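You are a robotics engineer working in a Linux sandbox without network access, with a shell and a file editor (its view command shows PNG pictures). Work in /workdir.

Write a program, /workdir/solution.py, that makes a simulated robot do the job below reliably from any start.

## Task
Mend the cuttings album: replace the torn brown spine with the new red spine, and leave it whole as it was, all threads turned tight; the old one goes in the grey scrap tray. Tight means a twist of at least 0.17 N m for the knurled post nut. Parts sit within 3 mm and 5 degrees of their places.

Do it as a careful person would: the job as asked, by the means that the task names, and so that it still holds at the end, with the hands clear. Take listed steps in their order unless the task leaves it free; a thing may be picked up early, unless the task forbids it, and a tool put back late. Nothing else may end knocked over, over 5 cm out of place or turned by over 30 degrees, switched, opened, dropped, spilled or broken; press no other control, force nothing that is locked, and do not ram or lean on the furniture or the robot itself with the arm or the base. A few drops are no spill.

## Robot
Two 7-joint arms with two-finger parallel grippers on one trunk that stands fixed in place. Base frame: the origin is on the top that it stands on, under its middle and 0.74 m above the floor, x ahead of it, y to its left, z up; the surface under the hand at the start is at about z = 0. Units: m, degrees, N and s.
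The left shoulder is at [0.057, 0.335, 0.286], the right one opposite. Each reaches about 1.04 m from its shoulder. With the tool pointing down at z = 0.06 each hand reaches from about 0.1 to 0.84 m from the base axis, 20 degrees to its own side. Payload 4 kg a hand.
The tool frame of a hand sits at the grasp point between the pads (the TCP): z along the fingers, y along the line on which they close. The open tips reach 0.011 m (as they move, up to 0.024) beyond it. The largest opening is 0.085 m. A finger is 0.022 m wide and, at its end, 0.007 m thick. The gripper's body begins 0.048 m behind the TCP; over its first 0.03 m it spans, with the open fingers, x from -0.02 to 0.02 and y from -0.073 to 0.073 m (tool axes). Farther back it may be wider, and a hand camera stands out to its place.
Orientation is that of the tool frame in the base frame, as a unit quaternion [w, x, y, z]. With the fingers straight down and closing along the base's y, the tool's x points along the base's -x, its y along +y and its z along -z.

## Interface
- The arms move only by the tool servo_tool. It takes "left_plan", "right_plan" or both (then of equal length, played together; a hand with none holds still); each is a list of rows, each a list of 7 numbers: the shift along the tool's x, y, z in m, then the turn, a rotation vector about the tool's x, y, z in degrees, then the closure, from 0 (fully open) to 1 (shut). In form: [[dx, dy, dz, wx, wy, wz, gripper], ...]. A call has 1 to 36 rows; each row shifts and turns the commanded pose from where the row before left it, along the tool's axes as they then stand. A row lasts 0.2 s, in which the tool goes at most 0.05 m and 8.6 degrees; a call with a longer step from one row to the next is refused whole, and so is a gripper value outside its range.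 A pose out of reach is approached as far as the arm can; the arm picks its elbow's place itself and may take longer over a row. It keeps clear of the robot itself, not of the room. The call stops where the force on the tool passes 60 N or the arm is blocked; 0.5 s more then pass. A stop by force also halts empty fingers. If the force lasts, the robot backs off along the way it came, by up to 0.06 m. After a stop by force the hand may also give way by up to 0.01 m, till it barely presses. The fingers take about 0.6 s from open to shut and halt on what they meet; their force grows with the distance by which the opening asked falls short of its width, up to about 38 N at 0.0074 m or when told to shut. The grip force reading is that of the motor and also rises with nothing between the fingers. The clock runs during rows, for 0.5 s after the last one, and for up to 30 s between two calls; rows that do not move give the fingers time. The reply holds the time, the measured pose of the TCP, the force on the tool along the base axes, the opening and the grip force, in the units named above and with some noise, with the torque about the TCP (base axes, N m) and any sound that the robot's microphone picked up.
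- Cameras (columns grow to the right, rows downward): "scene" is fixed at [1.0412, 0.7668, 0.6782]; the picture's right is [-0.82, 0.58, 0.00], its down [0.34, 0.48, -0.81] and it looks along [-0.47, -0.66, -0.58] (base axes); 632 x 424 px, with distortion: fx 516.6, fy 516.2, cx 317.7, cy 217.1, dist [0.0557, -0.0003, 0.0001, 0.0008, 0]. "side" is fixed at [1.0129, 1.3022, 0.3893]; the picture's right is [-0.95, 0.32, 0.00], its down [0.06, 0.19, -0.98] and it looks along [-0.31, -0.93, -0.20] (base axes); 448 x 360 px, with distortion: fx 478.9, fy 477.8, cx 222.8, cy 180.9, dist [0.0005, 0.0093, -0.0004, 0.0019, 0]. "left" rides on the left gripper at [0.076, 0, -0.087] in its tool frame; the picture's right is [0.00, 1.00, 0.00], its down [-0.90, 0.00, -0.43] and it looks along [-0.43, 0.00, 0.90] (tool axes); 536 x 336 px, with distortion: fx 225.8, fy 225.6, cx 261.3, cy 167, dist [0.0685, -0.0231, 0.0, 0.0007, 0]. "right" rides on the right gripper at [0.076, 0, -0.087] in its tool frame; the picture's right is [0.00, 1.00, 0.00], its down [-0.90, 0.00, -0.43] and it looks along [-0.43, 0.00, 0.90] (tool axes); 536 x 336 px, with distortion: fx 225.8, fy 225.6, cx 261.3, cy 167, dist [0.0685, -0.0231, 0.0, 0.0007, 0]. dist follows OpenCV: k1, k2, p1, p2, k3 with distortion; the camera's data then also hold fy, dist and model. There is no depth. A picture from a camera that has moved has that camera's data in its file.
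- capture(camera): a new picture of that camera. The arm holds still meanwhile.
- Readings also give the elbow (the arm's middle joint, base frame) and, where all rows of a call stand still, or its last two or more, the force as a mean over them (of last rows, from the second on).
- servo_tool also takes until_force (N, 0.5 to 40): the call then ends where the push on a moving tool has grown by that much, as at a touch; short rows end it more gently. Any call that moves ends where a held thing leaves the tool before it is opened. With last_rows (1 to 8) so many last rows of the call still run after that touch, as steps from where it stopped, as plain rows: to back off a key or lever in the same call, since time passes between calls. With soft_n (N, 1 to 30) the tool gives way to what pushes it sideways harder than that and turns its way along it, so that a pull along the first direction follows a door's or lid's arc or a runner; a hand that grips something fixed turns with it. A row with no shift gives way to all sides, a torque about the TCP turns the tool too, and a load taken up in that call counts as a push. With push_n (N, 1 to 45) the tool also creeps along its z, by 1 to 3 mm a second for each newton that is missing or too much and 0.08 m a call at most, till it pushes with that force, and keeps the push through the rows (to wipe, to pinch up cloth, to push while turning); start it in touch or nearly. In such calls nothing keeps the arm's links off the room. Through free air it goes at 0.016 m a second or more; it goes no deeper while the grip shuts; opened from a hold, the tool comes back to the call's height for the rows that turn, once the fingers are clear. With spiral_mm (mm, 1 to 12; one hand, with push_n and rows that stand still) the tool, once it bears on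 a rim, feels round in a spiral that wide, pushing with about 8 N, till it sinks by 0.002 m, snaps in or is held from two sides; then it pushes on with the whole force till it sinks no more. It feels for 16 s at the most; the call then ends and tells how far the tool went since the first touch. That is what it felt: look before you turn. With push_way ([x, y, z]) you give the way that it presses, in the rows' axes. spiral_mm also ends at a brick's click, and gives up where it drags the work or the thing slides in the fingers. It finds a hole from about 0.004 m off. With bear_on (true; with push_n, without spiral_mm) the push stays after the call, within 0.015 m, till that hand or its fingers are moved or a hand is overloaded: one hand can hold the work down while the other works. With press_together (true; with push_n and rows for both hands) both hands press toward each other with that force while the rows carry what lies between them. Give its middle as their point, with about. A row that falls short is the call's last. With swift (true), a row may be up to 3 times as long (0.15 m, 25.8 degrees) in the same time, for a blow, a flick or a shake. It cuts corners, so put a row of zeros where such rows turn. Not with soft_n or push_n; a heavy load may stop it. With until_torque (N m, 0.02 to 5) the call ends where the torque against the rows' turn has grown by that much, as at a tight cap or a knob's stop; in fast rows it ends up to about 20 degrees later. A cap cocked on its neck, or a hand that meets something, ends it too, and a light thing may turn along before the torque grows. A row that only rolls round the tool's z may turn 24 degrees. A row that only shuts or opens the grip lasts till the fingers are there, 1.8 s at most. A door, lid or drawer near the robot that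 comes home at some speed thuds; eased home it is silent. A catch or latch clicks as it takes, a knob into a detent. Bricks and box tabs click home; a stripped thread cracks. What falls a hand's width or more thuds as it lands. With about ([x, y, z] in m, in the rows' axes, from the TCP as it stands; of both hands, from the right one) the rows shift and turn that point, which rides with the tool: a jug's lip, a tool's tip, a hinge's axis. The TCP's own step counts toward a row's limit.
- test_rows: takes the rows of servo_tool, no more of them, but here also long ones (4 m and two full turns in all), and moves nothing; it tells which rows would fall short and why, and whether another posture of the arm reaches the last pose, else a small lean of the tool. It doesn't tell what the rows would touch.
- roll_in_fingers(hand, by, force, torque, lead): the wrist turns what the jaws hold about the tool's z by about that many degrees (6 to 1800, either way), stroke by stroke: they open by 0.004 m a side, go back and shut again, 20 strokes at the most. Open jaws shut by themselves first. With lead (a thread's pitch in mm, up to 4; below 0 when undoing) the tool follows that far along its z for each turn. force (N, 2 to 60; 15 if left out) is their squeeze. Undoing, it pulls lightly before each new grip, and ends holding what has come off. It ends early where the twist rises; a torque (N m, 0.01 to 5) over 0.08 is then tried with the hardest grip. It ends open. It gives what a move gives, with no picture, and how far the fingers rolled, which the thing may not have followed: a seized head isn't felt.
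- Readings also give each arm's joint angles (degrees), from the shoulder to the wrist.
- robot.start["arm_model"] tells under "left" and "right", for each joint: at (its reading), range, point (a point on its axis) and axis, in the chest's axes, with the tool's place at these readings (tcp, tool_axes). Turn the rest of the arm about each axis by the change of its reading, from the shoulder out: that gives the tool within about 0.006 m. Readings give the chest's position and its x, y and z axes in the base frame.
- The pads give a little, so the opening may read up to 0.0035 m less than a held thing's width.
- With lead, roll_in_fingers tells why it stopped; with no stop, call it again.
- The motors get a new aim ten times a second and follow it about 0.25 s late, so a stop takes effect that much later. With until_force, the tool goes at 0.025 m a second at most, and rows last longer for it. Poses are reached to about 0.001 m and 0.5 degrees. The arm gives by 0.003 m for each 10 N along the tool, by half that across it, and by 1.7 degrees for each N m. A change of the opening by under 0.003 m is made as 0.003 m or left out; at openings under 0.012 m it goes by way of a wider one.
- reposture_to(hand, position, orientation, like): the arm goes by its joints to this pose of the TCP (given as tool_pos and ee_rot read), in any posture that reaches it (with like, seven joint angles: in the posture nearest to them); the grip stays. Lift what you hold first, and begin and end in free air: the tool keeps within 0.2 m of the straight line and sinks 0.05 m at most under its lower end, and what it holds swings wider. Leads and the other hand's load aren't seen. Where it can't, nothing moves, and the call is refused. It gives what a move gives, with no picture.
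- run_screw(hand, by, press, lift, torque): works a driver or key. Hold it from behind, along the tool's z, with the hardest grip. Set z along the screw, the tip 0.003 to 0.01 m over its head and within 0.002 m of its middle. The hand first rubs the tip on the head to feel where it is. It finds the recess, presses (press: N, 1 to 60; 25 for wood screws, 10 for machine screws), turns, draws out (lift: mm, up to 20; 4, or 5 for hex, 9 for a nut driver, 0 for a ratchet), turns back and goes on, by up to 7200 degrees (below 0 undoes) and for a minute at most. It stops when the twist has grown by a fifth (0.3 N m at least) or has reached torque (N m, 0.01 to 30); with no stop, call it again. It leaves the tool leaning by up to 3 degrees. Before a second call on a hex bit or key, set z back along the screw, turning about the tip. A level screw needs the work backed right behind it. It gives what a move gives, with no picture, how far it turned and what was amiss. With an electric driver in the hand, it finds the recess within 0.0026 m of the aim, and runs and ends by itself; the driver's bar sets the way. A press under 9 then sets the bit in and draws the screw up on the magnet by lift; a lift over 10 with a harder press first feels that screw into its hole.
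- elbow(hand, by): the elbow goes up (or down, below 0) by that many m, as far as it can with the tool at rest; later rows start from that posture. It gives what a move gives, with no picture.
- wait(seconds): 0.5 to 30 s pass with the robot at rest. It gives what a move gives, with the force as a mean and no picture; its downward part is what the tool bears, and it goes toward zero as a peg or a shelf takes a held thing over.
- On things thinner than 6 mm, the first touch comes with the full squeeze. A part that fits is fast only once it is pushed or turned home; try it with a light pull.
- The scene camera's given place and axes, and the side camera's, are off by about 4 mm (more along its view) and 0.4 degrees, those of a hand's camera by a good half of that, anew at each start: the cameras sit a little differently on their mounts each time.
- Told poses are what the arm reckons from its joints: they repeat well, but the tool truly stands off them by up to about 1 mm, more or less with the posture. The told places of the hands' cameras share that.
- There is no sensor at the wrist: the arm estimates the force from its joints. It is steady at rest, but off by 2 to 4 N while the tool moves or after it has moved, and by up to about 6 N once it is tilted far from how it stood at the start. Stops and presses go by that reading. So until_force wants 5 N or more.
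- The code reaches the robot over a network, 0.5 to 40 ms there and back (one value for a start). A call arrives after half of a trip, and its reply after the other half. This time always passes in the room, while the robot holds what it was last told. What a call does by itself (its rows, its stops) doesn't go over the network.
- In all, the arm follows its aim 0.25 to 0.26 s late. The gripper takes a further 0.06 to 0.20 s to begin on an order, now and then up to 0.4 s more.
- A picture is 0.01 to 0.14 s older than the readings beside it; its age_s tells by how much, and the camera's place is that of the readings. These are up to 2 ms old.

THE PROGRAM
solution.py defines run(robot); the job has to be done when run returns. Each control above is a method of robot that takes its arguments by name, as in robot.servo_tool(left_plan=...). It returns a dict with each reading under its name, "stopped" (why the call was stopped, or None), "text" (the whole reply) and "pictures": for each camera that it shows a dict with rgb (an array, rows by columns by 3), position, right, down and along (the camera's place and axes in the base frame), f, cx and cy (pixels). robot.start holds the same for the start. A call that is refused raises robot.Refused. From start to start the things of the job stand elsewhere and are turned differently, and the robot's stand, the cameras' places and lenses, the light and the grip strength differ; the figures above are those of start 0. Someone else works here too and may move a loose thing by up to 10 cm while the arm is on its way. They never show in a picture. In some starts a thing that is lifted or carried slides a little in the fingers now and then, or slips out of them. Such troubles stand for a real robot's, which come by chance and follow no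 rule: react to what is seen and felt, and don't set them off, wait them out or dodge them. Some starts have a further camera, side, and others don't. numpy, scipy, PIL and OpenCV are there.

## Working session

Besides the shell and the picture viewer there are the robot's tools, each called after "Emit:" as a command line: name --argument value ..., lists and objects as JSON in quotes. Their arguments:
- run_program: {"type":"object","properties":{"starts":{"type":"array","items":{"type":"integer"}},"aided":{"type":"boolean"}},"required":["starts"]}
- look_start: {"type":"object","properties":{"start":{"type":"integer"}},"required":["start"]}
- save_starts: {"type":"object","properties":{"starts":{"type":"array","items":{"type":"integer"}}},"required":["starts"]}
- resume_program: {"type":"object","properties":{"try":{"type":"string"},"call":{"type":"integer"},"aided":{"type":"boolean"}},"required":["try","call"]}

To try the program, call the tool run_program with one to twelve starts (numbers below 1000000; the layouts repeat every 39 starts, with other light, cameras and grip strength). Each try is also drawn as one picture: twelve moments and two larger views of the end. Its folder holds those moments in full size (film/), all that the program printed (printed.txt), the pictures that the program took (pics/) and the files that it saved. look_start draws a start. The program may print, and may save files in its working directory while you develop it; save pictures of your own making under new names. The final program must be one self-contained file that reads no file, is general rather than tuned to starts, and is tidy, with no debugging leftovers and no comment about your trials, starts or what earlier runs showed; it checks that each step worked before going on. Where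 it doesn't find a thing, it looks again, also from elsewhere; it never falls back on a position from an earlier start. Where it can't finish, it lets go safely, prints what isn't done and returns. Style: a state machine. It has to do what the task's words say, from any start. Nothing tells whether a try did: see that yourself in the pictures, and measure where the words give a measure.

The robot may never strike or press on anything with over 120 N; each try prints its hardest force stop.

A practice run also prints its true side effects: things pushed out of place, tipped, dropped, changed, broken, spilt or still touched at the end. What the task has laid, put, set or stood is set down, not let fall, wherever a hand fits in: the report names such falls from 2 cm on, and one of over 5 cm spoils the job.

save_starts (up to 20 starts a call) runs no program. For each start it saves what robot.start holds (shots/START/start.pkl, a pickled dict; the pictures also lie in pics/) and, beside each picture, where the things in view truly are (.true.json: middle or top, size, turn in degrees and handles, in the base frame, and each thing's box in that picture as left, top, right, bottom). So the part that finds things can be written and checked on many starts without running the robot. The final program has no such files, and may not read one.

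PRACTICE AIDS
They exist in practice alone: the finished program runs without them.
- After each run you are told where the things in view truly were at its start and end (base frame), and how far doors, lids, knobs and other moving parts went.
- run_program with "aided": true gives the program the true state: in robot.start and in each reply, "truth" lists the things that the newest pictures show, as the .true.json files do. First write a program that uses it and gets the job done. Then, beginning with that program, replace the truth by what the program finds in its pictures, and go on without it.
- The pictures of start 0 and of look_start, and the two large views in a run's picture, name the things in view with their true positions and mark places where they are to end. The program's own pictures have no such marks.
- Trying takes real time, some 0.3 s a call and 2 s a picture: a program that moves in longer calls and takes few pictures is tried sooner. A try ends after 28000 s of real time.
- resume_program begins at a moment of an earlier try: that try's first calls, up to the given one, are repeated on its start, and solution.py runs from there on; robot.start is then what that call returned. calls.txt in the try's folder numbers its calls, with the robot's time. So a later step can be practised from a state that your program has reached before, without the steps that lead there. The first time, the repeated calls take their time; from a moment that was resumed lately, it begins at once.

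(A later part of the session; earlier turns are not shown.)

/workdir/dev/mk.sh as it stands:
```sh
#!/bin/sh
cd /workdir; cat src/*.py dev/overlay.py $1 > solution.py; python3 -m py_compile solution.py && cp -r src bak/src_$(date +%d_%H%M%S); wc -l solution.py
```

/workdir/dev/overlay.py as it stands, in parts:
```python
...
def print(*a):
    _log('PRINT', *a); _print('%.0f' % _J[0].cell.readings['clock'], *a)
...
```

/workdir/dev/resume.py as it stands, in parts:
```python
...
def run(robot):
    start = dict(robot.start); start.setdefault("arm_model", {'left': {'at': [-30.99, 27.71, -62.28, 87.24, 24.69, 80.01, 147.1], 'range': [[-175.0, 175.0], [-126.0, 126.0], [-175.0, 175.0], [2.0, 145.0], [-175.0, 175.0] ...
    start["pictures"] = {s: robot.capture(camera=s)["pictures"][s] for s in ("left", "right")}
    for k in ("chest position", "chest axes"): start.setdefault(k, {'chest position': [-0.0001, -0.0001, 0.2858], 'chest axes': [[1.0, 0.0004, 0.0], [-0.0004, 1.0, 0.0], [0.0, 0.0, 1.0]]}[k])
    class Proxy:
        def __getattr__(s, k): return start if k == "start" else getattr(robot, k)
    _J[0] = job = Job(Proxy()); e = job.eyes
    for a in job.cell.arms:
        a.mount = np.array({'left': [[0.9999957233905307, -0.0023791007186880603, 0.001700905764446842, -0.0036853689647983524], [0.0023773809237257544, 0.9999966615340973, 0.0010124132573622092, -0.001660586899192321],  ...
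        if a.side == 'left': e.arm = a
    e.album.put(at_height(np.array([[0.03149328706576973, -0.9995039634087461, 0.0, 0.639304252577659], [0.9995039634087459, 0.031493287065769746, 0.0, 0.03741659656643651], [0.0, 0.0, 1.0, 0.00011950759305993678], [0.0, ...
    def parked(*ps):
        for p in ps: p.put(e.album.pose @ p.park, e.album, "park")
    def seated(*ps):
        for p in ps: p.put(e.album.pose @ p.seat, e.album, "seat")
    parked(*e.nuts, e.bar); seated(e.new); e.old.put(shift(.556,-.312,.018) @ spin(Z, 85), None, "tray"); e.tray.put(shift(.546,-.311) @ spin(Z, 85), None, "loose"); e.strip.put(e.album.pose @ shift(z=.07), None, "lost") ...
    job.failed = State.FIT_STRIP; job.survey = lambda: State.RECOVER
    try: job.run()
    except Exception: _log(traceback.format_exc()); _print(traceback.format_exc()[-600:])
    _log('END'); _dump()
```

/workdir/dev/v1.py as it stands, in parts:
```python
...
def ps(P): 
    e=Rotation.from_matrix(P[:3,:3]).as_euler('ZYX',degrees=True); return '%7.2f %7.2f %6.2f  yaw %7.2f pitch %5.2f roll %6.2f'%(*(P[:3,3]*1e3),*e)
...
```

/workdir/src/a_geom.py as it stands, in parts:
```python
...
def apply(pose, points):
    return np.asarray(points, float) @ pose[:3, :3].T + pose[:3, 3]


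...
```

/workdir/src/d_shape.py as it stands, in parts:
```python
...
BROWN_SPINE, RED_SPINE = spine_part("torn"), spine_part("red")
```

```bash
cd /workdir && grep -a "" runs/048_start2023/log.txt | cut -c1-150 | grep -av "fit.* album\|0\.[0-5][0-9] d" | head -70; cat dev/mock.py | head -30 | cut -c1-200; cat tmp/msum.sh
```

```text
1144.2 #0 RECOVER
1151.8 #9   identify album True loose 642.4 40.1 0.0 y88.8 p0.0 r0.0 cpu5
1165.8 #19    fit17 strip lost 0.71 d 0.2 -1.3 17.1 y0.7 p0.9 r0.3
1165.8 #19    fit18 strip lost 0.74 d -3.4 -2.2 -2.8 y0.8 p1.1 r10.5
1165.8 #19    fit32 strip lost 0.72 d 1.0 -1.0 10.4 y-0.5 p0.9 r13.3
1165.8 #19    fit33 strip lost 0.64 d 1.7 8.3 1.7 y-0.8 p-0.5 r-47.5
1165.8 #19    fit34 strip lost 0.71 d 1.2 -0.2 -2.9 y0.9 p0.5 r-62.8
1165.8 #19    fit38 strip lost 0.74 d -0.8 0.4 -2.8 y-0.5 p1.1 r10.5
1165.8 #19    fit53 strip lost 0.64 d -9.6 -1.8 11.4 y-4.1 p-4.0 r4.7
1165.8 #19    fit56 strip lost 0.66 d 0.1 0.2 -1.0 y-0.2 p0.0 r0.0
1165.8 #19    fit57 strip lost 0.75 d 0.1 -0.0 0.1 y0.0 p0.0 r-0.0
1165.8 #19   identify packing strip True loose 644.5 36.7 63.3 y89.5 p1.1 r10.5 cpu11
1165.8 #19 FIT_STRIP
1165.8 #19   plan packing strip left (0, 0, 0, 0)
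1173.8 #22    fit60 strip loose 0.94 d 3.8 -0.8 -2.0 y0.1 p-0.4 r1.0
1183.0 #29   around packing strip -0.1 0.4 -0.5 y0.1 p-0.2 r0.2
1188.1 #33    fit62 strip hand 0.99 d 0.4 -2.7 1.3 y0.6 p1.1 r0.4
1188.1 #33   held packing strip True 0.5 -2.6 -17.3 y0.6 p1.1 r0.4 w26.5
1192.7 #40    fit64 strip hand 0.99 d -0.1 0.0 0.3 y-0.2 p0.2 r0.5
1192.7 #40   held packing strip True 0.4 -2.6 -17.1 y0.4 p1.3 r0.9 w26.5
1196.5 #46    fit67 strip hand 0.99 d 0.0 -0.0 -0.0 y0.0 p-0.0 r0.4
1196.5 #46   held packing strip True 0.4 -2.7 -17.1 y0.5 p1.3 r1.3 w26.5
1200.2 #52    fit70 strip hand 0.99 d 0.0 -0.0 -0.0 y0.1 p0.0 r0.4
1200.2 #52   held packing strip True 0.5 -2.7 -17.1 y0.5 p1.3 r1.7 w26.5
1204.6 #59    fit73 strip hand 0.99 d -0.0 -0.0 -0.0 y-0.2 p-0.1 r0.3
1204.6 #59   held packing strip True 0.4 -2.7 -17.1 y0.3 p1.2 r2.0 w26.5
1208.2 #65    fit76 strip hand 0.99 d 0.1 0.0 0.0 y-0.0 p-0.1 r0.1
1208.2 #65   held packing strip True 0.5 -2.7 -17.1 y0.3 p1.2 r2.2 w26.5
1215.5 #70    servo l  stopped in row 16 (left hand): the force on the tool changed by as muc z64.3 w26.5 F [1.3, -1.4, 0.6] J3,7 -6 60
1215.5 #70   lowered True 0.2 0.0 1.3 y-0.1 p0.1 r-0.0
1215.5 #70   release packing strip seat
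1217.8 #73    fit80 strip seat 0.97 d -0.1 -0.0 0.1 y-0.3 p0.0 r0.0
1217.8 #73 FIT_BAR
1217.8 #73   plan clamp bar left (0, 0, 0, 0)
1220.1 #76    fit83 bar park 1.00 d -0.1 0.2 -0.1 y0.4 p0.0 r0.0
1228.6 #83   around clamp bar -0.3 0.3 -0.2 y0.0 p-0.1 r-0.1
1235.2 #87    fit85 bar hand 1.00 d -0.4 -2.6 0.4 y-0.1 p0.7 r-0.0
1235.2 #87   held clamp bar True -0.1 -2.6 -16.8 y-0.1 p0.7 r-0.0 w18.0
1240.9 #94    fit87 bar hand 1.00 d -0.3 0.1 -2.1 y0.1 p-1.7 r0.3
1240.9 #94   held clamp bar True -0.5 -2.4 -18.9 y-0.0 p-1.1 r0.3 w18.0
1247.9 #99   lowered True 0.0 0.4 -1.8 y-0.2 p-0.5 r0.0
1247.9 #99   release clamp bar seat
1250.5 #102    fit91 bar seat 0.97 d 0.2 0.4 -0.4 y-0.1 p0.0 r0.0
1250.5 #102 END
exec(open('/workdir/dev/lib.py').read())
import types
class Mock:
    class Refused(Exception): pass
    def __init__(s,n):
        s.n=n; s.t=truth(n); s.start=start(n); s.r=dict(s.start); s.clock=0; s.bad=collections.defaultdict(float); s.turns=0; s.notes=[]
        s.P={}; s.J={}
        for k in('left','right'):
            w,x,y,z=s.r[k+'_ee_rot']; s.P[k]=frame(s.r[k+'_tool_pos'],Rotation.from_quat([x,y,z,w]).as_matrix()); s.J[k]=s.r[k+'_joint angles'][6]*(1 if k=='left' else -1)
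    def arm(s,k): return [a for a in s.job.cell.arms if a.side==k][0]
    def out(s,**kw):
        for k in('left','right'):
            x,y,z,w=Rotation.from_matrix(s.P[k][:3,:3]).as_quat(); s.r[k+'_ee_rot']=[w,x,y,z]; s.r[k+'_tool_pos']=s.P[k][:3,3].tolist()
            if s.J[k] is not None: s.r[k+"_joint angles"]=[s.arm(k).base_sense*s.arm(k).azimuth(s.P[k])]+[0]*4+[70]+[s.J[k]*(1 if k=='left' else -1)]; s.r[k+'_elbow']=[0.057,.335*(1 if k=='left' else 
        return {**s.r,'stopped':None,'clock':s.clock,**kw}
    def note(s,k,v):
        if v>s.bad[k]: s.bad[k]=v; s.bad_at[k]=s.state
    bad_at={}
    def check(s,k):
        a=s.arm(k); P=s.P[k]; tw=a.twist(P); s.J[k]=tw if s.J[k] is None else s.J[k]+wrap(tw-s.J[k])
        st=np.linalg.norm(apply(P,WRIST)-a.shoulder)
        if os.environ.get('V') and st>.73: sys.stdout.write(f'{s.state} {k} {P[:3,3]} {st:.3f} tw {tw:.0f}\n')
        way=apply(P,WRIST)-a.shoulder; fp=np.arccos(min(1,st/.76))-np.arcsin(way[2]/st); f=np.r_[unit(way[:2])*np.cos(fp),-np.sin(fp)]; j6=np.degrees(np.arccos(f@P[:3,2])); s.note('j6',j6); s.note('j6
        pts=[[x,y,z] for x in(-.02,.02) for y in(-.073,.073) for z in(-.048,-.09)]+[[.1,y,z] for y in(-.03,.03) for z in(-.065,-.11)]+[[0,y,.02] for y in(-.05,.05)]+[[x,y,z] for x,y in((.05,0),(-.05,0
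        pts=apply(P,pts)
        if a.load: sh=a.load.shape; pts=np.r_[pts,apply(P@a.load.local,[[x*sh.length/2,y*sh.width/2,z] for x in(-1,0,1) for y in(-1,1) for z in(0,-sh.height)])]
        s.note('wall',-pts[:,1].min()+s.t.get('small linen hamper',{'centre':[0,-.6]})['centre'][1]+0.15)
        s.note('other',0.3-np.linalg.norm(apply(P,WRIST)[:2]-apply(s.P['left' if k=='right' else 'right'],WRIST)[:2])); s.note('base',0.3-np.linalg.norm(pts[:,:2]-a.other_base,axis=1).min())
        for name in('album leaflet','small linen hamper'):
            if name not in s.t: continue
awk '{split($3,j,"\\.\\."); if (j[1]<15||j[2]>108||$5<0.17||$8>0.7245||$14<0.06||$16<0.04||$0~/Trouble/) print}' $1 | cut -c1-250
```

```bash
cd /workdir && python dev/mkresume.py 047_start2023 452 FIT_STRIP left 'parked(*e.nuts, e.bar); seated(e.new); e.old.put(shift(.556,-.312,.018) @ spin(Z, 85), None, "tray"); e.tray.put(shift(.546,-.311) @ spin(Z, 85), None, "loose"); e.strip.put(e.album.pose @ shift(z=.07), None, "lost"); job.fit_bar = lambda: State.DONE
    def forced(r, s, t, v, p, once=[]):
        if t is e.strip and not once: once.append(1); t.put(t.pose @ spin(X, 24 + slope(t.pose)), e.album, "loose")
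    _wrap(Eyes, "identify", after=forced)' && sh dev/mk.sh dev/resume.py
```

```text
1716 solution.py
```

Emit:
resume_program --try "046_start2023" --call 452 --aided false

```text
start 2023: the program ran to its end; ended at 1265 s after 107 calls; force stops 0; side effects: none; picture: runs/049_start2023/film.png
truly, at the start (base frame, m): green album block middle [0.572, 0.038, 0.03], turned 88.0 degrees; new red spine middle [0.611, 0.335, 0.007], turned -88.0 degrees; packing strip middle [0.638, 0.036, 0.043], turned 88.0 degrees; brass clamp bar middle [0.638, 0.036, 0.05], turned 88.0 degrees; knurled post nut middle [0.635, -0.039, 0.059], turned 88.0 degrees; knurled post nut middle [0.641, 0.111, 0.059], turned 88.0 degrees; torn brown spine middle [0.64, 0.036, 0.023], turned 88.0 degrees; grey scrap tray top [0.546, -0.311, 0.004], turned 85.0 degrees; album leaflet middle [0.243, 0.001, 0.133], turned 71.0 degrees; spine rest middle [0.511, 0.347, 0.018], turned 68.0 degrees; grey scrap tray middle [0.546, -0.311, 0.015], turned 85.0 degrees; small yellow t-shirt middle [0.302, -0.503, 0.043], its own corners (two of the hem, then the upper outer ends) [[0.365, -0.515, 0.007], [0.286, -0.527, 0.007], [0.279, -0.435, 0.026], [0.357, -0.56, 0.006]], the middle of its top edge [0.211, -0.449, 0.006], 15% lying open; small linen hamper middle [0.305, -0.502, 0.045], turned 90.0 degrees
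truly, at the end (base frame, m): green album block middle [0.573, 0.038, 0.03], turned 89.0 degrees; new red spine middle [0.641, 0.036, 0.023], turned 89.0 degrees; packing strip middle [0.639, 0.036, 0.043], turned 89.0 degrees; brass clamp bar middle [0.508, 0.04, 0.036], turned 89.0 degrees; knurled post nut middle [0.541, -0.045, 0.037], turned 73.0 degrees; knurled post nut middle [0.546, 0.124, 0.037], turned 88.0 degrees; torn brown spine middle [0.556, -0.312, 0.008], turned 85.0 degrees; grey scrap tray top [0.546, -0.311, 0.004], turned 85.0 degrees; spine rest middle [0.511, 0.347, 0.018], turned 69.0 degrees; small yellow t-shirt middle [0.302, -0.503, 0.043], its own corners (two of the hem, then the upper outer ends) [[0.365, -0.515, 0.007], [0.286, -0.527, 0.007], [0.279, -0.435, 0.026], [0.357, -0.56, 0.006]], the middle of its top edge [0.211, -0.449, 0.006], 15% lying open; small linen hamper middle [0.305, -0.502, 0.045], turned 90.0 degrees; grey scrap tray middle [0.546, -0.311, 0.015], turned 85.0 degrees; album leaflet middle [0.243, 0.001, 0.133], turned 71.0 degrees; black recorder knob middle [0.512, 0.062, -0.252], turned 90.0 degrees; cream recorder knob middle [0.512, 0.114, -0.252], turned 90.0 degrees; head cover middle [0.505, -0.06, -0.249], turned 90.0 degrees
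1187 Trouble while putting the packing strip back: the packing strip has to be laid flat first.
```

```bash
cd /workdir && grep -a "" runs/049_start2023/log.txt | cut -c1-150 | grep -av "fit.* album\|0\.[0-5][0-9] d\|strip lost 0" | head -70; awk '$1>=19 && $1<=52' runs/049_start2023/moves.txt | cut -d'|' -f1,2,4 | cut -c1-150
```

```text
1144.2 #0 RECOVER
1151.8 #9   identify album True loose 642.5 40.4 0.0 y88.9 p0.0 r0.0 cpu3
1165.1 #19   identify packing strip True loose 644.8 37.2 64.7 y89.4 p0.9 r9.3 cpu10
1165.1 #19 FIT_STRIP
1165.1 #19   plan packing strip left (0, 0, 0, 25)
1172.8 #22    fit60 strip loose 1.00 d 3.4 -1.6 -1.2 y-0.1 p0.7 r1.5
1181.6 #29   around packing strip 0.5 -1.1 -2.5 y-0.1 p0.3 r-0.0
1186.8 #33    fit62 strip hand 0.96 d 0.2 -2.8 0.7 y0.8 p0.1 r-2.6
1186.8 #33   held packing strip True -0.3 -4.1 -13.9 y0.7 p-0.3 r22.4 w26.5
1186.8 #33 PRINT Trouble while putting the packing strip back: the packing strip has to be laid flat first.
1186.8 #33 RECOVER
1188.1 #34    servo l  stopped in row 2 (left hand): the held thing left the tool; the comman z88.8 w18.0 F [-2.2, 0.7, -2.2] J3,7 7 41
1188.1 #34   release packing strip lost
1203.4 #48   identify album True loose 642.7 40.3 0.0 y88.7 p0.0 r0.0 cpu14
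1219.2 #59   identify packing strip True loose 573.5 37.3 38.3 y87.6 p0.0 r0.0 cpu19
1219.2 #59 FIT_STRIP
1219.2 #59   plan packing strip left (0, 0, 0, 0)
1226.1 #62    fit117 strip loose 1.00 d 3.5 0.4 0.3 y-0.0 p0.4 r-0.1
1234.5 #69   around packing strip 0.7 -0.1 -0.9 y-0.1 p-0.0 r0.0
1241.2 #73    fit119 strip hand 0.96 d 0.2 -2.9 -0.9 y0.1 p-0.2 r-0.5
1241.2 #73   held packing strip True -0.5 -2.9 -19.1 y0.1 p-0.2 r-0.5 w26.0
1245.9 #80    fit121 strip hand 0.98 d -0.0 0.0 0.1 y-0.0 p0.1 r0.1
1245.9 #80   held packing strip True -0.5 -2.9 -18.9 y0.1 p-0.1 r-0.3 w26.0
1249.6 #86    fit124 strip hand 0.98 d 0.0 0.0 -0.1 y-0.1 p-0.1 r0.1
1249.6 #86   held packing strip True -0.5 -2.9 -19.0 y-0.0 p-0.1 r-0.3 w26.0
1252.6 #91    fit127 strip hand 0.99 d -0.0 -0.1 0.1 y0.1 p-0.0 r0.4
1252.6 #91   held packing strip True -0.5 -2.9 -18.9 y0.1 p-0.2 r0.1 w26.0
1256.4 #97    fit130 strip hand 0.98 d 0.1 0.0 -0.1 y-0.1 p-0.1 r0.2
1256.4 #97   held packing strip True -0.4 -2.9 -19.0 y-0.0 p-0.2 r0.3 w26.0
1263.1 #102    servo l  stopped in row 15 (left hand): the force on the tool changed by as muc z65.0 w26.0 F [0.3, -0.5, 0.2] J3,7 -7 61
1263.1 #102   lowered True -0.7 -0.2 0.0 y0.2 p0.1 r-0.2
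1263.1 #102   release packing strip seat
1265.3 #105    fit134 strip seat 0.97 d -0.7 -0.1 0.0 y0.1 p0.0 r0.0
1265.3 #105 END
20 1172.0 servo l n1 | 644.1 37.6 140.2 y89.6 p0.7 r0.1 | J [23 56 -9 48  7 76 61] el [0.38 0.2  0.52] F [1.3, -0.6, -0.8] w40.0 ["left joints allow a
21 1172.8 servo l n1 | 643.1 37.5 131.7 y89.6 p1.2 r-0.2 | J [23 56 -9 50  7 74 61] el [0.38 0.2  0.52] F [-0.9, 0.0, -0.1] w40.0 ["left joints allow 
23 1174.1 servo l n1 | 643.0 37.6 131.6 y89.6 p1.2 r-0.2 | J [23 56 -9 50  7 74 61] el [0.38 0.2  0.52] F [-0.7, -0.1, -0.6] w36.7 ["left joints allow
24 1176.2 servo l n8 | 645.6 37.2 95.3 y89.6 p1.4 r0.7 | J [22 59 -9 50  6 71 61] el [0.39 0.2  0.5 ] F [0.9, 0.1, 0.2] w36.7 ["left joints allow a tu
25 1176.9 servo l n1 | 645.2 38.0 94.9 y89.0 p1.9 r0.4 | J [22 58 -9 52  6 70 62] el [0.39 0.2  0.51] F [0.3, -0.9, -1.2] w36.7 ["left joints allow a 
26 1177.7 servo l n1 | 645.3 36.7 94.9 y89.6 p1.5 r0.8 | J [22 59 -9 50  6 71 61] el [0.39 0.2  0.5 ] F [0.1, 0.6, -0.6] w36.7 ["left joints allow a t
27 1178.4 servo l n1 | 645.2 37.2 95.9 y89.6 p1.1 r0.4 | J [23 58 -9 51  7 71 61] el [0.39 0.2  0.51] F [-0.7, -1.7, -1.2] w36.7 ["left joints allow a
28 1179.1 servo l n1 | 645.3 37.0 94.7 y89.5 p1.9 r0.4 | J [22 58 -9 52  6 70 61] el [0.39 0.2  0.51] F [-0.1, 1.4, 0.3] w36.7 ["left joints allow a t
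29 1181.6 servo l n10 | 645.0 37.7 76.2 y89.5 p1.8 r0.5 | J [22 60 -9 53  7 68 61] el [0.4 0.2 0.5] F [-0.9, -1.4, 0.6] w36.7 ["left joints allow a tu
30 1183.2 servo l n1 | 644.3 37.3 75.6 y90.0 p1.5 r0.9 | J [22 60 -9 52  6 69 61] el [0.4 0.2 0.5] F [-3.2, -2.3, 2.1] w26.7 ["left joints allow a tur
31 1185.3 servo l n8 | 645.6 37.1 92.6 y89.5 p1.6 r0.6 | J [22 59 -9 51  7 71 61] el [0.4 0.2 0.5] F [-0.7, -1.0, -0.9] w26.7 ["left joints allow a tu
32 1186.8 servo l n4 | 639.7 37.2 89.2 y89.4 p-0.1 r-25.0 | J [37 46  7 86 18 28 43] el [0.3  0.15 0.58] F [1.2, 0.4, -1.5] w26.5 ["left joints allow 
34 1188.1 servo l n2 | 575.2 38.2 88.8 y87.9 p-0.0 r-22.8 | J [40 41  7 96 18 25 41] el [0.27 0.16 0.6 ] F [-2.2, 0.7, -2.2] w18.0 ["left joints allow
35 1189.0 servo l n1 | 575.3 38.2 88.9 y87.9 p-0.0 r-22.8 | J [40 41  7 96 18 25 41] el [0.27 0.16 0.6 ] F [0.3, 1.6, -1.7] w30.0 ["left joints allow 
36 1190.3 servo l n4 | 575.3 38.7 139.4 y87.9 p0.1 r-22.7 | J [39 36  5 94 18 32 43] el [0.26 0.18 0.63] F [1.4, 0.9, -0.8] w30.0 ["left joints allow 
37 1191.7 servo l n4 | 574.7 38.0 139.0 y87.9 p0.0 r0.0 | J [26 47 -7 67  5 66 59] el [0.34 0.2  0.58] F [0.8, -1.2, -1.2] w30.0 ["left joints allow a
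38 1192.6 servo l n2 | 575.1 38.1 199.6 y87.9 p-0.1 r-0.1 | J [26 44 -7 62  5 75 60] el [0.32 0.21 0.59] F [0.0, -1.2, -1.1] w30.0 ["left joints allow
39 1194.1 servo l n5 | 571.9 38.5 199.2 y123.0 p-0.1 r0.1 | J [30 43  0 62  0 75 28] el [0.31 0.19 0.59] F [-0.1, -0.9, 0.1] w30.0 ["left joints allow
40 1195.4 servo l n4 | 569.7 37.9 200.7 y150.5 p-0.1 r-0.2 | J [33 42  7 63 -4 74  3] el [0.3  0.18 0.59] F [-0.2, -1.1, 0.7] w30.0 ["left joints allo
41 1196.7 servo l n4 | 566.7 38.0 199.0 y178.7 p0.1 r0.1 | J [ 37  42  14  65 -10  74 -22] el [0.29 0.16 0.6 ] F [0.3, -0.7, -1.3] w30.0 ["left joints
42 1197.5 servo l n1 | 567.4 38.9 200.5 y178.7 p0.1 r0.1 | J [ 37  42  14  64 -10  74 -22] el [0.29 0.16 0.6 ] F [-0.4, -0.8, -0.5] w30.0 ["left joint
44 1199.0 servo l n5 | 562.5 34.4 200.6 y143.8 p0.1 r0.2 | J [33 42  6 64 -4 74  9] el [0.3  0.18 0.6 ] F [0.2, 0.2, -0.5] w30.0 ["left joints allow a
45 1200.3 servo l n4 | 560.5 32.6 200.0 y116.8 p0.1 r0.1 | J [30 42 -1 65  0 74 32] el [0.31 0.19 0.6 ] F [1.9, 0.9, -2.2] w30.0 ["left joints allow a
46 1202.5 servo l n4 | 556.2 28.6 201.8 y88.5 p-0.2 r0.1 | J [28 42 -8 64  6 74 57] el [0.31 0.2  0.6 ] F [0.1, -0.4, -0.4] w30.0 ["left joints allow 
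47 1203.4 servo l n2 | 557.1 28.2 139.6 y88.5 p0.1 r0.1 | J [27 45 -8 70  6 65 56] el [0.33 0.2  0.58] F [0.4, -0.3, -0.2] w30.0 ["left joints allow a
49 1208.1 servo l n2 | 556.9 28.0 200.3 y88.5 p0.0 r0.0 | J [28 42 -6 65  4 73 57] el [0.31 0.2  0.6 ] F [1.3, 0.4, -0.8] w30.0 ["left joints allow a 
50 1209.8 servo l n5 | 571.5 31.5 199.6 y123.3 p0.1 r0.1 | J [31 43  2 62 -1 75 27] el [0.31 0.19 0.59] F [-0.3, -1.8, -1.0] w30.0 ["left joints allow
51 1211.1 servo l n4 | 582.6 34.8 201.2 y150.8 p0.0 r0.0 | J [33 44  8 60 -5 76  3] el [0.31 0.17 0.59] F [-1.6, 0.1, 1.4] w30.0 ["left joints allow a
52 1213.2 servo l n4 | 594.6 37.8 198.7 y178.6 p0.0 r0.1 | J [ 34  46  13  57 -10  78 -21] el [0.31 0.16 0.58] F [-0.7, -0.4, -0.7] w30.0 ["left joint
```

```bash
cd /workdir && sed -i 's/24 + slope/22 + slope/; s/job.failed = State.FIT_STRIP;/robot.wait(seconds=1.3); job.failed = State.FIT_STRIP;/' dev/resume.py && sh dev/mk.sh dev/resume.py
```

```text
1716 solution.py
```

Emit:
resume_program --try "046_start2023" --call 452 --aided false

```text
start 2023: the program ran to its end; ended at 1278 s after 110 calls; force stops 0; side effects: none; picture: runs/050_start2023/film.png
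truly, at the start (base frame, m): green album block middle [0.572, 0.038, 0.03], turned 88.0 degrees; new red spine middle [0.611, 0.335, 0.007], turned -88.0 degrees; packing strip middle [0.638, 0.036, 0.043], turned 88.0 degrees; brass clamp bar middle [0.638, 0.036, 0.05], turned 88.0 degrees; knurled post nut middle [0.635, -0.039, 0.059], turned 88.0 degrees; knurled post nut middle [0.641, 0.111, 0.059], turned 88.0 degrees; torn brown spine middle [0.64, 0.036, 0.023], turned 88.0 degrees; grey scrap tray top [0.546, -0.311, 0.004], turned 85.0 degrees; album leaflet middle [0.243, 0.001, 0.133], turned 71.0 degrees; spine rest middle [0.511, 0.347, 0.018], turned 68.0 degrees; grey scrap tray middle [0.546, -0.311, 0.015], turned 85.0 degrees; small yellow t-shirt middle [0.302, -0.503, 0.043], its own corners (two of the hem, then the upper outer ends) [[0.365, -0.515, 0.007], [0.286, -0.527, 0.007], [0.279, -0.435, 0.026], [0.357, -0.56, 0.006]], the middle of its top edge [0.211, -0.449, 0.006], 15% lying open; small linen hamper middle [0.305, -0.502, 0.045], turned 90.0 degrees
truly, at the end (base frame, m): green album block middle [0.573, 0.038, 0.03], turned 88.0 degrees; new red spine middle [0.641, 0.036, 0.023], turned 89.0 degrees; packing strip middle [0.64, 0.036, 0.043], turned 88.0 degrees; brass clamp bar middle [0.508, 0.04, 0.036], turned 89.0 degrees; knurled post nut middle [0.541, -0.045, 0.037], turned 73.0 degrees; knurled post nut middle [0.546, 0.124, 0.037], turned 88.0 degrees; torn brown spine middle [0.556, -0.312, 0.008], turned 85.0 degrees; grey scrap tray top [0.546, -0.311, 0.004], turned 85.0 degrees; spine rest middle [0.511, 0.347, 0.018], turned 69.0 degrees; small yellow t-shirt middle [0.302, -0.503, 0.043], its own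 corners (two of the hem, then the upper outer ends) [[0.365, -0.515, 0.007], [0.286, -0.527, 0.007], [0.279, -0.435, 0.026], [0.357, -0.56, 0.006]], the middle of its top edge [0.211, -0.449, 0.006], 15% lying open; small linen hamper middle [0.305, -0.502, 0.045], turned 90.0 degrees; grey scrap tray middle [0.546, -0.311, 0.015], turned 85.0 degrees; album leaflet middle [0.243, 0.001, 0.133], turned 71.0 degrees; black recorder knob middle [0.512, 0.062, -0.252], turned 90.0 degrees; cream recorder knob middle [0.512, 0.114, -0.252], turned 90.0 degrees; head cover middle [0.505, -0.06, -0.249], turned 90.0 degrees
1204 Trouble while putting the packing strip back: the packing strip slipped out of the fingers.
```

```bash
cd /workdir && grep -a "" runs/050_start2023/log.txt | cut -c1-150 | grep -av "fit.* album\|0\.[0-5][0-9] d\|strip lost 0\|fit.*hand" | head -40; python dev/mkresume.py 047_start2020 427 FIT_SPINE left 'parked(*e.nuts, e.bar, e.strip); e.old.put(shift(.53,-.42,.018) @ spin(Z, 93), None, "tray"); e.tray.put(shift(.519,-.421) @ spin(Z, 92), None, "loose"); e.new.put(shift(.576,.262,.041) @ spin(Z, 96), None, "lost"); job.fit_strip = lambda: State.DONE' && sh dev/mk.sh dev/resume.py
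```

```text
1144.2 #0 RECOVER
1153.6 #9   identify album True loose 642.5 40.4 0.0 y88.8 p0.0 r0.0 cpu4
1167.4 #19   identify packing strip True loose 643.3 37.2 61.0 y89.4 p0.8 r-150.6 cpu10
1167.4 #19 FIT_STRIP
1167.4 #19   plan packing strip left (0, 0, 0, 0)
1187.1 #33    fit66 strip loose 0.72 d 0.1 -2.9 -1.9 y1.0 p1.5 r7.7
1187.1 #33    fit83 strip loose 0.71 d -0.4 0.6 -4.4 y-0.5 p0.6 r-5.9
1187.1 #33    fit98 strip loose 0.63 d 0.1 1.0 -0.2 y-0.2 p0.0 r0.0
1187.1 #33    fit99 strip loose 0.68 d 0.2 1.0 0.4 y-0.1 p0.0 r-0.0
1187.1 #33   identify packing strip True loose 644.9 37.1 64.6 y89.6 p1.6 r7.7 cpu16
1187.1 #33   plan packing strip left (0, 0, 0, 0)
1194.4 #36    fit102 strip loose 0.88 d 0.2 -0.6 -1.5 y-0.1 p0.7 r0.5
1203.4 #43   around packing strip 0.7 0.2 -0.1 y0.0 p0.2 r-0.1
1204.5 #44 PRINT Trouble while putting the packing strip back: the packing strip slipped out of the fingers.
1204.5 #44 RECOVER
1204.5 #44   release packing strip lost
1218.4 #56   identify album True loose 642.6 40.4 0.0 y88.7 p0.0 r0.0 cpu18
1233.0 #66   identify packing strip True loose 658.9 37.7 47.1 y101.6 p0.0 r0.0 cpu25
1233.0 #66 FIT_STRIP
1233.0 #66   plan packing strip left (0, 0, 0, 0)
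1241.2 #69    fit152 strip loose 0.97 d 3.9 -1.0 -0.4 y0.2 p0.6 r0.2
1249.3 #76   around packing strip 0.2 -0.5 -0.8 y-0.2 p0.1 r-0.0
1255.5 #80   held packing strip True -0.1 -2.9 -19.5 y0.8 p2.7 r0.8 w26.5
1260.6 #87   held packing strip True -0.1 -2.9 -19.3 y0.8 p2.8 r1.3 w26.5
1265.3 #94   held packing strip True -0.1 -2.9 -19.3 y0.6 p2.8 r1.6 w26.5
1268.8 #99   held packing strip True -0.2 -2.9 -19.3 y0.6 p2.7 r1.9 w26.0
1275.8 #104    servo l  stopped in row 16 (left hand): the force on the tool changed by as muc z65.2 w26.0 F [0.4, -1.3, 1.0] J3,7 -5 60
1275.8 #104   lowered True -0.6 -0.6 0.0 y0.1 p0.0 r-0.3
1275.8 #104   release packing strip seat
1278.1 #107    fit166 strip seat 0.97 d -0.8 -0.4 -0.1 y-0.1 p0.0 r0.0
1278.1 #107 END
1713 solution.py
```

Emit:
resume_program --try "047_start2020" --call 427 --aided false

```text
start 2020: the program ran to its end; ended at 1125 s after 99 calls; force stops 0; side effects: none; picture: runs/051_start2020/film.png
truly, at the start (base frame, m): green album block middle [0.571, -0.074, 0.03], turned 117.0 degrees; new red spine middle [0.562, 0.261, 0.007], turned -84.0 degrees; packing strip middle [0.63, -0.044, 0.043], turned 117.0 degrees; brass clamp bar middle [0.63, -0.044, 0.05], turned 117.0 degrees; knurled post nut middle [0.665, -0.111, 0.059], turned 117.0 degrees; knurled post nut middle [0.596, 0.023, 0.059], turned 117.0 degrees; torn brown spine middle [0.632, -0.043, 0.023], turned 117.0 degrees; grey scrap tray top [0.519, -0.421, 0.004], turned 92.0 degrees; spine rest middle [0.516, 0.245, 0.018], turned 95.0 degrees; album leaflet middle [0.219, -0.035, 0.133], turned 102.0 degrees; grey scrap tray middle [0.519, -0.421, 0.015], turned 92.0 degrees; small yellow t-shirt middle [0.302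, -0.603, 0.043], its own corners (two of the hem, then the upper outer ends) [[0.364, -0.615, 0.007], [0.285, -0.628, 0.007], [0.278, -0.535, 0.026], [0.357, -0.66, 0.006]], the middle of its top edge [0.211, -0.549, 0.006], 15% lying open
truly, at the end (base frame, m): green album block middle [0.572, -0.075, 0.03], turned 117.0 degrees; new red spine middle [0.631, -0.045, 0.023], turned 117.0 degrees; packing strip middle [0.575, -0.073, 0.035], turned 117.0 degrees; brass clamp bar middle [0.515, -0.104, 0.036], turned 117.0 degrees; knurled post nut middle [0.585, -0.164, 0.037], turned 102.0 degrees; knurled post nut middle [0.506, -0.013, 0.037], turned 123.0 degrees; torn brown spine middle [0.53, -0.42, 0.008], turned 93.0 degrees; grey scrap tray top [0.519, -0.421, 0.004], turned 92.0 degrees; spine rest middle [0.516, 0.245, 0.018], turned 95.0 degrees; album leaflet middle [0.219, -0.035, 0.133], turned 102.0 degrees; grey scrap tray middle [0.519, -0.421, 0.015], turned 92.0 degrees; birch parts tray middle [0.46, 0.04, -0.259], turned 90.0 degrees; small yellow t-shirt middle [0.302, -0.603, 0.043], its own corners (two of the hem, then the upper outer ends) [[0.364, -0.615, 0.007], [0.285, -0.628, 0.007], [0.278, -0.535, 0.026], [0.357, -0.66, 0.006]], the middle of its top edge [0.211, -0.549, 0.006], 15% lying open; small linen hamper middle [0.305, -0.602, 0.045], turned 90.0 degrees
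```

```bash
cd /workdir && grep -a "" runs/051_start2020/log.txt | cut -c1-150 | grep -av "   fit" | head -50; head -8 runs/051_start2020/moves.txt | cut -d'|' -f1,2,4 | cut -c1-190
```

```text
 975.9 #0 RECOVER
 993.3 #13   identify album True loose 628.7 -48.4 0.0 y117.2 p0.0 r0.0 cpu1
1003.9 #23   identify red spine True loose 578.4 260.4 28.5 y-84.3 p-0.5 r-13.2 cpu19
1003.9 #23 FIT_SPINE
1003.9 #23   plan red spine left (0, 0, 0, 0)
1043.0 #41   identify red spine True loose 579.7 259.7 19.2 y-84.5 p0.4 r-34.1 cpu38
1043.0 #41   plan red spine left (0, 12, 0, 0)
1075.8 #52    servo l  stopped in row 16 (left hand): the force on the tool changed by as muc z31.5 w59.5 F [-0.5, 0.4, 2.5] J3,7 18 -98
1075.8 #52   around red spine -0.4 0.6 1.3 y-0.1 p-0.2 r-0.1
1085.3 #56   held red spine True -1.3 6.1 -13.2 y0.6 p-11.8 r-18.8 w46.9
1101.5 #69   held red spine True -1.3 5.9 -13.4 y0.9 p-11.9 r-17.5 w46.9
1106.2 #76   held red spine True -1.2 6.3 -13.6 y0.9 p-12.0 r-17.8 w46.9
1110.2 #82   held red spine True -1.2 6.3 -13.6 y1.0 p-12.0 r-17.9 w46.5
1114.0 #88   held red spine True -1.2 6.3 -13.5 y1.0 p-12.0 r-17.9 w46.5
1121.2 #93    servo l  stopped in row 18 (left hand): the force on the tool changed by as muc z52.3 w46.5 F [0.9, -0.7, 3.8] J3,7 -12 41
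1121.2 #93   lowered True 0.6 -0.7 1.5 y-0.4 p-0.3 r-0.2
1121.2 #93   release red spine seat
1124.7 #97 END
1 977.9 servo l n3 | 597.0 211.0 119.8 y-71.6 p-14.0 r-43.1 | J [  -4   79  -30   21    0  118 -115] el [0.47 0.37 0.37] F [1.3, -1.0, 2.1] w55.6 ["left joints allow a turn about the tool's 
2 979.4 servo l n6 | 596.0 211.1 121.0 y-71.6 p-14.0 r-43.1 | J [  -5   78  -30   22    0  117 -115] el [0.47 0.37 0.37] F [2.4, -1.0, 2.7] w55.6 ['left hand out of reach, approached as far 
3 982.4 repos l n0 | 595.8 210.4 330.4 y-84.0 p0.2 r0.1 | J [  22   34   21   56  -11   92 -101] el [0.28 0.24 0.63] F [0.7, -0.4, -1.3] w55.6 []
4 984.2 servo l n6 | 563.5 15.1 330.7 y-103.4 p0.2 r-0.0 | J [  37   42   15   40  -10   98 -104] el [0.29 0.16 0.6 ] F [-2.8, -0.2, 1.9] w55.6 ["left joints allow a turn about the tool's z 
5 985.5 servo l n4 | 555.2 -32.1 329.6 y-131.8 p-0.3 r0.0 | J [ 39  46  10  32  -8 102 -82] el [0.3  0.14 0.57] F [-1.0, -1.1, 1.2] w55.6 ["left joints allow a turn about the tool's z of: [2
6 986.6 servo l n3 | 548.8 -69.6 331.9 y-152.5 p0.4 r0.1 | J [ 41  52   7  21  -6 108 -65] el [0.32 0.12 0.55] F [-0.3, 1.5, -0.2] w55.6 ["left joints allow a turn about the tool's z of: [24
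7 987.9 servo l n4 | 563.0 -80.0 199.7 y-152.3 p-0.3 r-0.1 | J [ 41  53   7  42  -6  85 -64] el [0.32 0.11 0.54] F [0.7, -1.3, 2.9] w55.6 ["left joints allow a turn about the tool's z of: [2
9 989.4 servo l n5 | 560.6 -84.7 199.0 y172.5 p-0.3 r-0.3 | J [ 40  54   0  41   0  86 -32] el [0.32 0.12 0.54] F [-1.0, 0.1, -0.2] w55.6 ["left joints allow a turn about the tool's z of: [2
```

```bash
cd /workdir && python - <<'E'
exec(open('/workdir/dev/rr.py').read())
rec=pickle.load(open('runs/051_start2020/rec.pkl','rb'))
for i,(k,c,d) in enumerate(rec):
    if k=='fit' and c in(23,27,28,29,30,41) and d['score']>.5 and d['shape']=='RED_SPINE':
        print(c,i,len(d['views']),'%.2f'%d['score'],ps(d['pose']),'| g roll %.0f'%Rotation.from_matrix(d['guess'][:3,:3]).as_euler('ZYX',degrees=True)[2],'low %.1f'%(apply(d['pose'],RED_SPINE.points)[:,2].min()*1e3))
print([ (c,'%.2f'%d['score']) for k,c,d in rec if k=='fit' and 23<c<41 and d['shape']=='RED_SPINE'])
E
```

```text
23 5 2 0.77  576.91  260.56  21.92  yaw   95.88 pitch  1.02 roll  40.16 | g roll 8 low -21.7
23 6 2 0.56  553.94  258.96  10.65  yaw   96.15 pitch  1.63 roll -49.89 | g roll -33 low -13.2
23 7 2 0.54  572.24  253.83  -5.99  yaw   95.69 pitch  0.21 roll -168.30 | g roll 180 low -10.5
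23 9 2 0.80  557.75  237.07  -0.67  yaw   95.74 pitch  0.19 roll -84.30 | g roll -90 low -21.8
23 10 2 0.54  578.08  260.16  25.70  yaw  -84.30 pitch -0.29 roll   2.28 | g roll 8 low -9.8
23 11 2 0.57  582.36  260.74  19.87  yaw  -83.91 pitch -1.38 roll -21.48 | g roll -33 low -7.3
23 45 2 0.75  579.25  260.61  19.45  yaw   95.85 pitch  0.76 roll  38.12 | g roll 8 low -23.7
23 47 2 0.54  571.84  256.69  -6.82  yaw   95.85 pitch  1.49 roll -168.25 | g roll 180 low -14.0
23 49 2 0.79  557.75  237.29  -0.40  yaw   95.79 pitch  0.49 roll -84.25 | g roll -90 low -22.1
23 51 2 0.54  578.21  260.75  22.45  yaw   95.67 pitch -0.43 roll   2.93 | g roll -33 low -13.6
23 56 2 0.66  578.40  260.41  21.47  yaw  -84.31 pitch -0.48 roll -13.21 | g roll -33 low -8.1
23 61 2 0.57  582.25  260.77  19.65  yaw  -83.78 pitch -1.71 roll -21.29 | g roll -33 low -8.3
41 93 2 0.75  579.03  259.59  18.59  yaw   95.58 pitch -0.29 roll  41.10 | g roll 8 low -23.4
41 99 2 0.65  579.71  259.68  19.17  yaw  -84.50 pitch  0.36 roll -34.12 | g roll -33 low 0.6
41 121 2 0.61  561.43  281.37  36.12  yaw  -84.24 pitch  0.14 roll  85.93 | g roll 90 low 9.5
41 138 2 0.63  580.91  259.20  23.11  yaw   94.48 pitch -2.71 roll  40.16 | g roll 8 low -23.9
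41 142 2 0.64  557.77  280.60  11.19  yaw   93.83 pitch -4.44 roll -84.31 | g roll -90 low -18.6
41 144 2 0.60  580.91  259.18  18.69  yaw  -85.18 pitch  2.80 roll -28.23 | g roll -33 low -7.6
41 146 2 0.61  561.33  281.78  35.16  yaw  -84.29 pitch  1.40 roll  86.07 | g roll 90 low 6.0
41 151 2 0.59  561.53  279.92  35.50  yaw  -84.23 pitch  0.02 roll  85.96 | g roll 90 low 9.1
[(31, '0.38'), (31, '0.37'), (31, '0.38'), (31, '0.46'), (31, '0.38')]
```

```bash
cd /workdir; ls; ls bak | tail -5; wc -l src/*.py; ls runs 2>/dev/null | tail -20
```

```text
__pycache__
bak
dev
pics
runs
shots
solution.py
src
start0
tmp
src_29_200613
src_29_204726
src_29_205204
src_29_205612
src_before_tidy
   90 src/a_geom.py
  252 src/b_arm.py
  105 src/c_view.py
  147 src/d_shape.py
  162 src/e_fit.py
  306 src/f_things.py
  378 src/g_hands.py
  188 src/h_job.py
 1628 total
044_start2011
045_start2008
046_start2012
046_start2013
046_start2014
046_start2015
046_start2016
046_start2017
046_start2018
046_start2019
046_start2020
046_start2021
046_start2022
046_start2023
047_start2020
047_start2023
048_start2023
049_start2023
050_start2023
051_start2020
```

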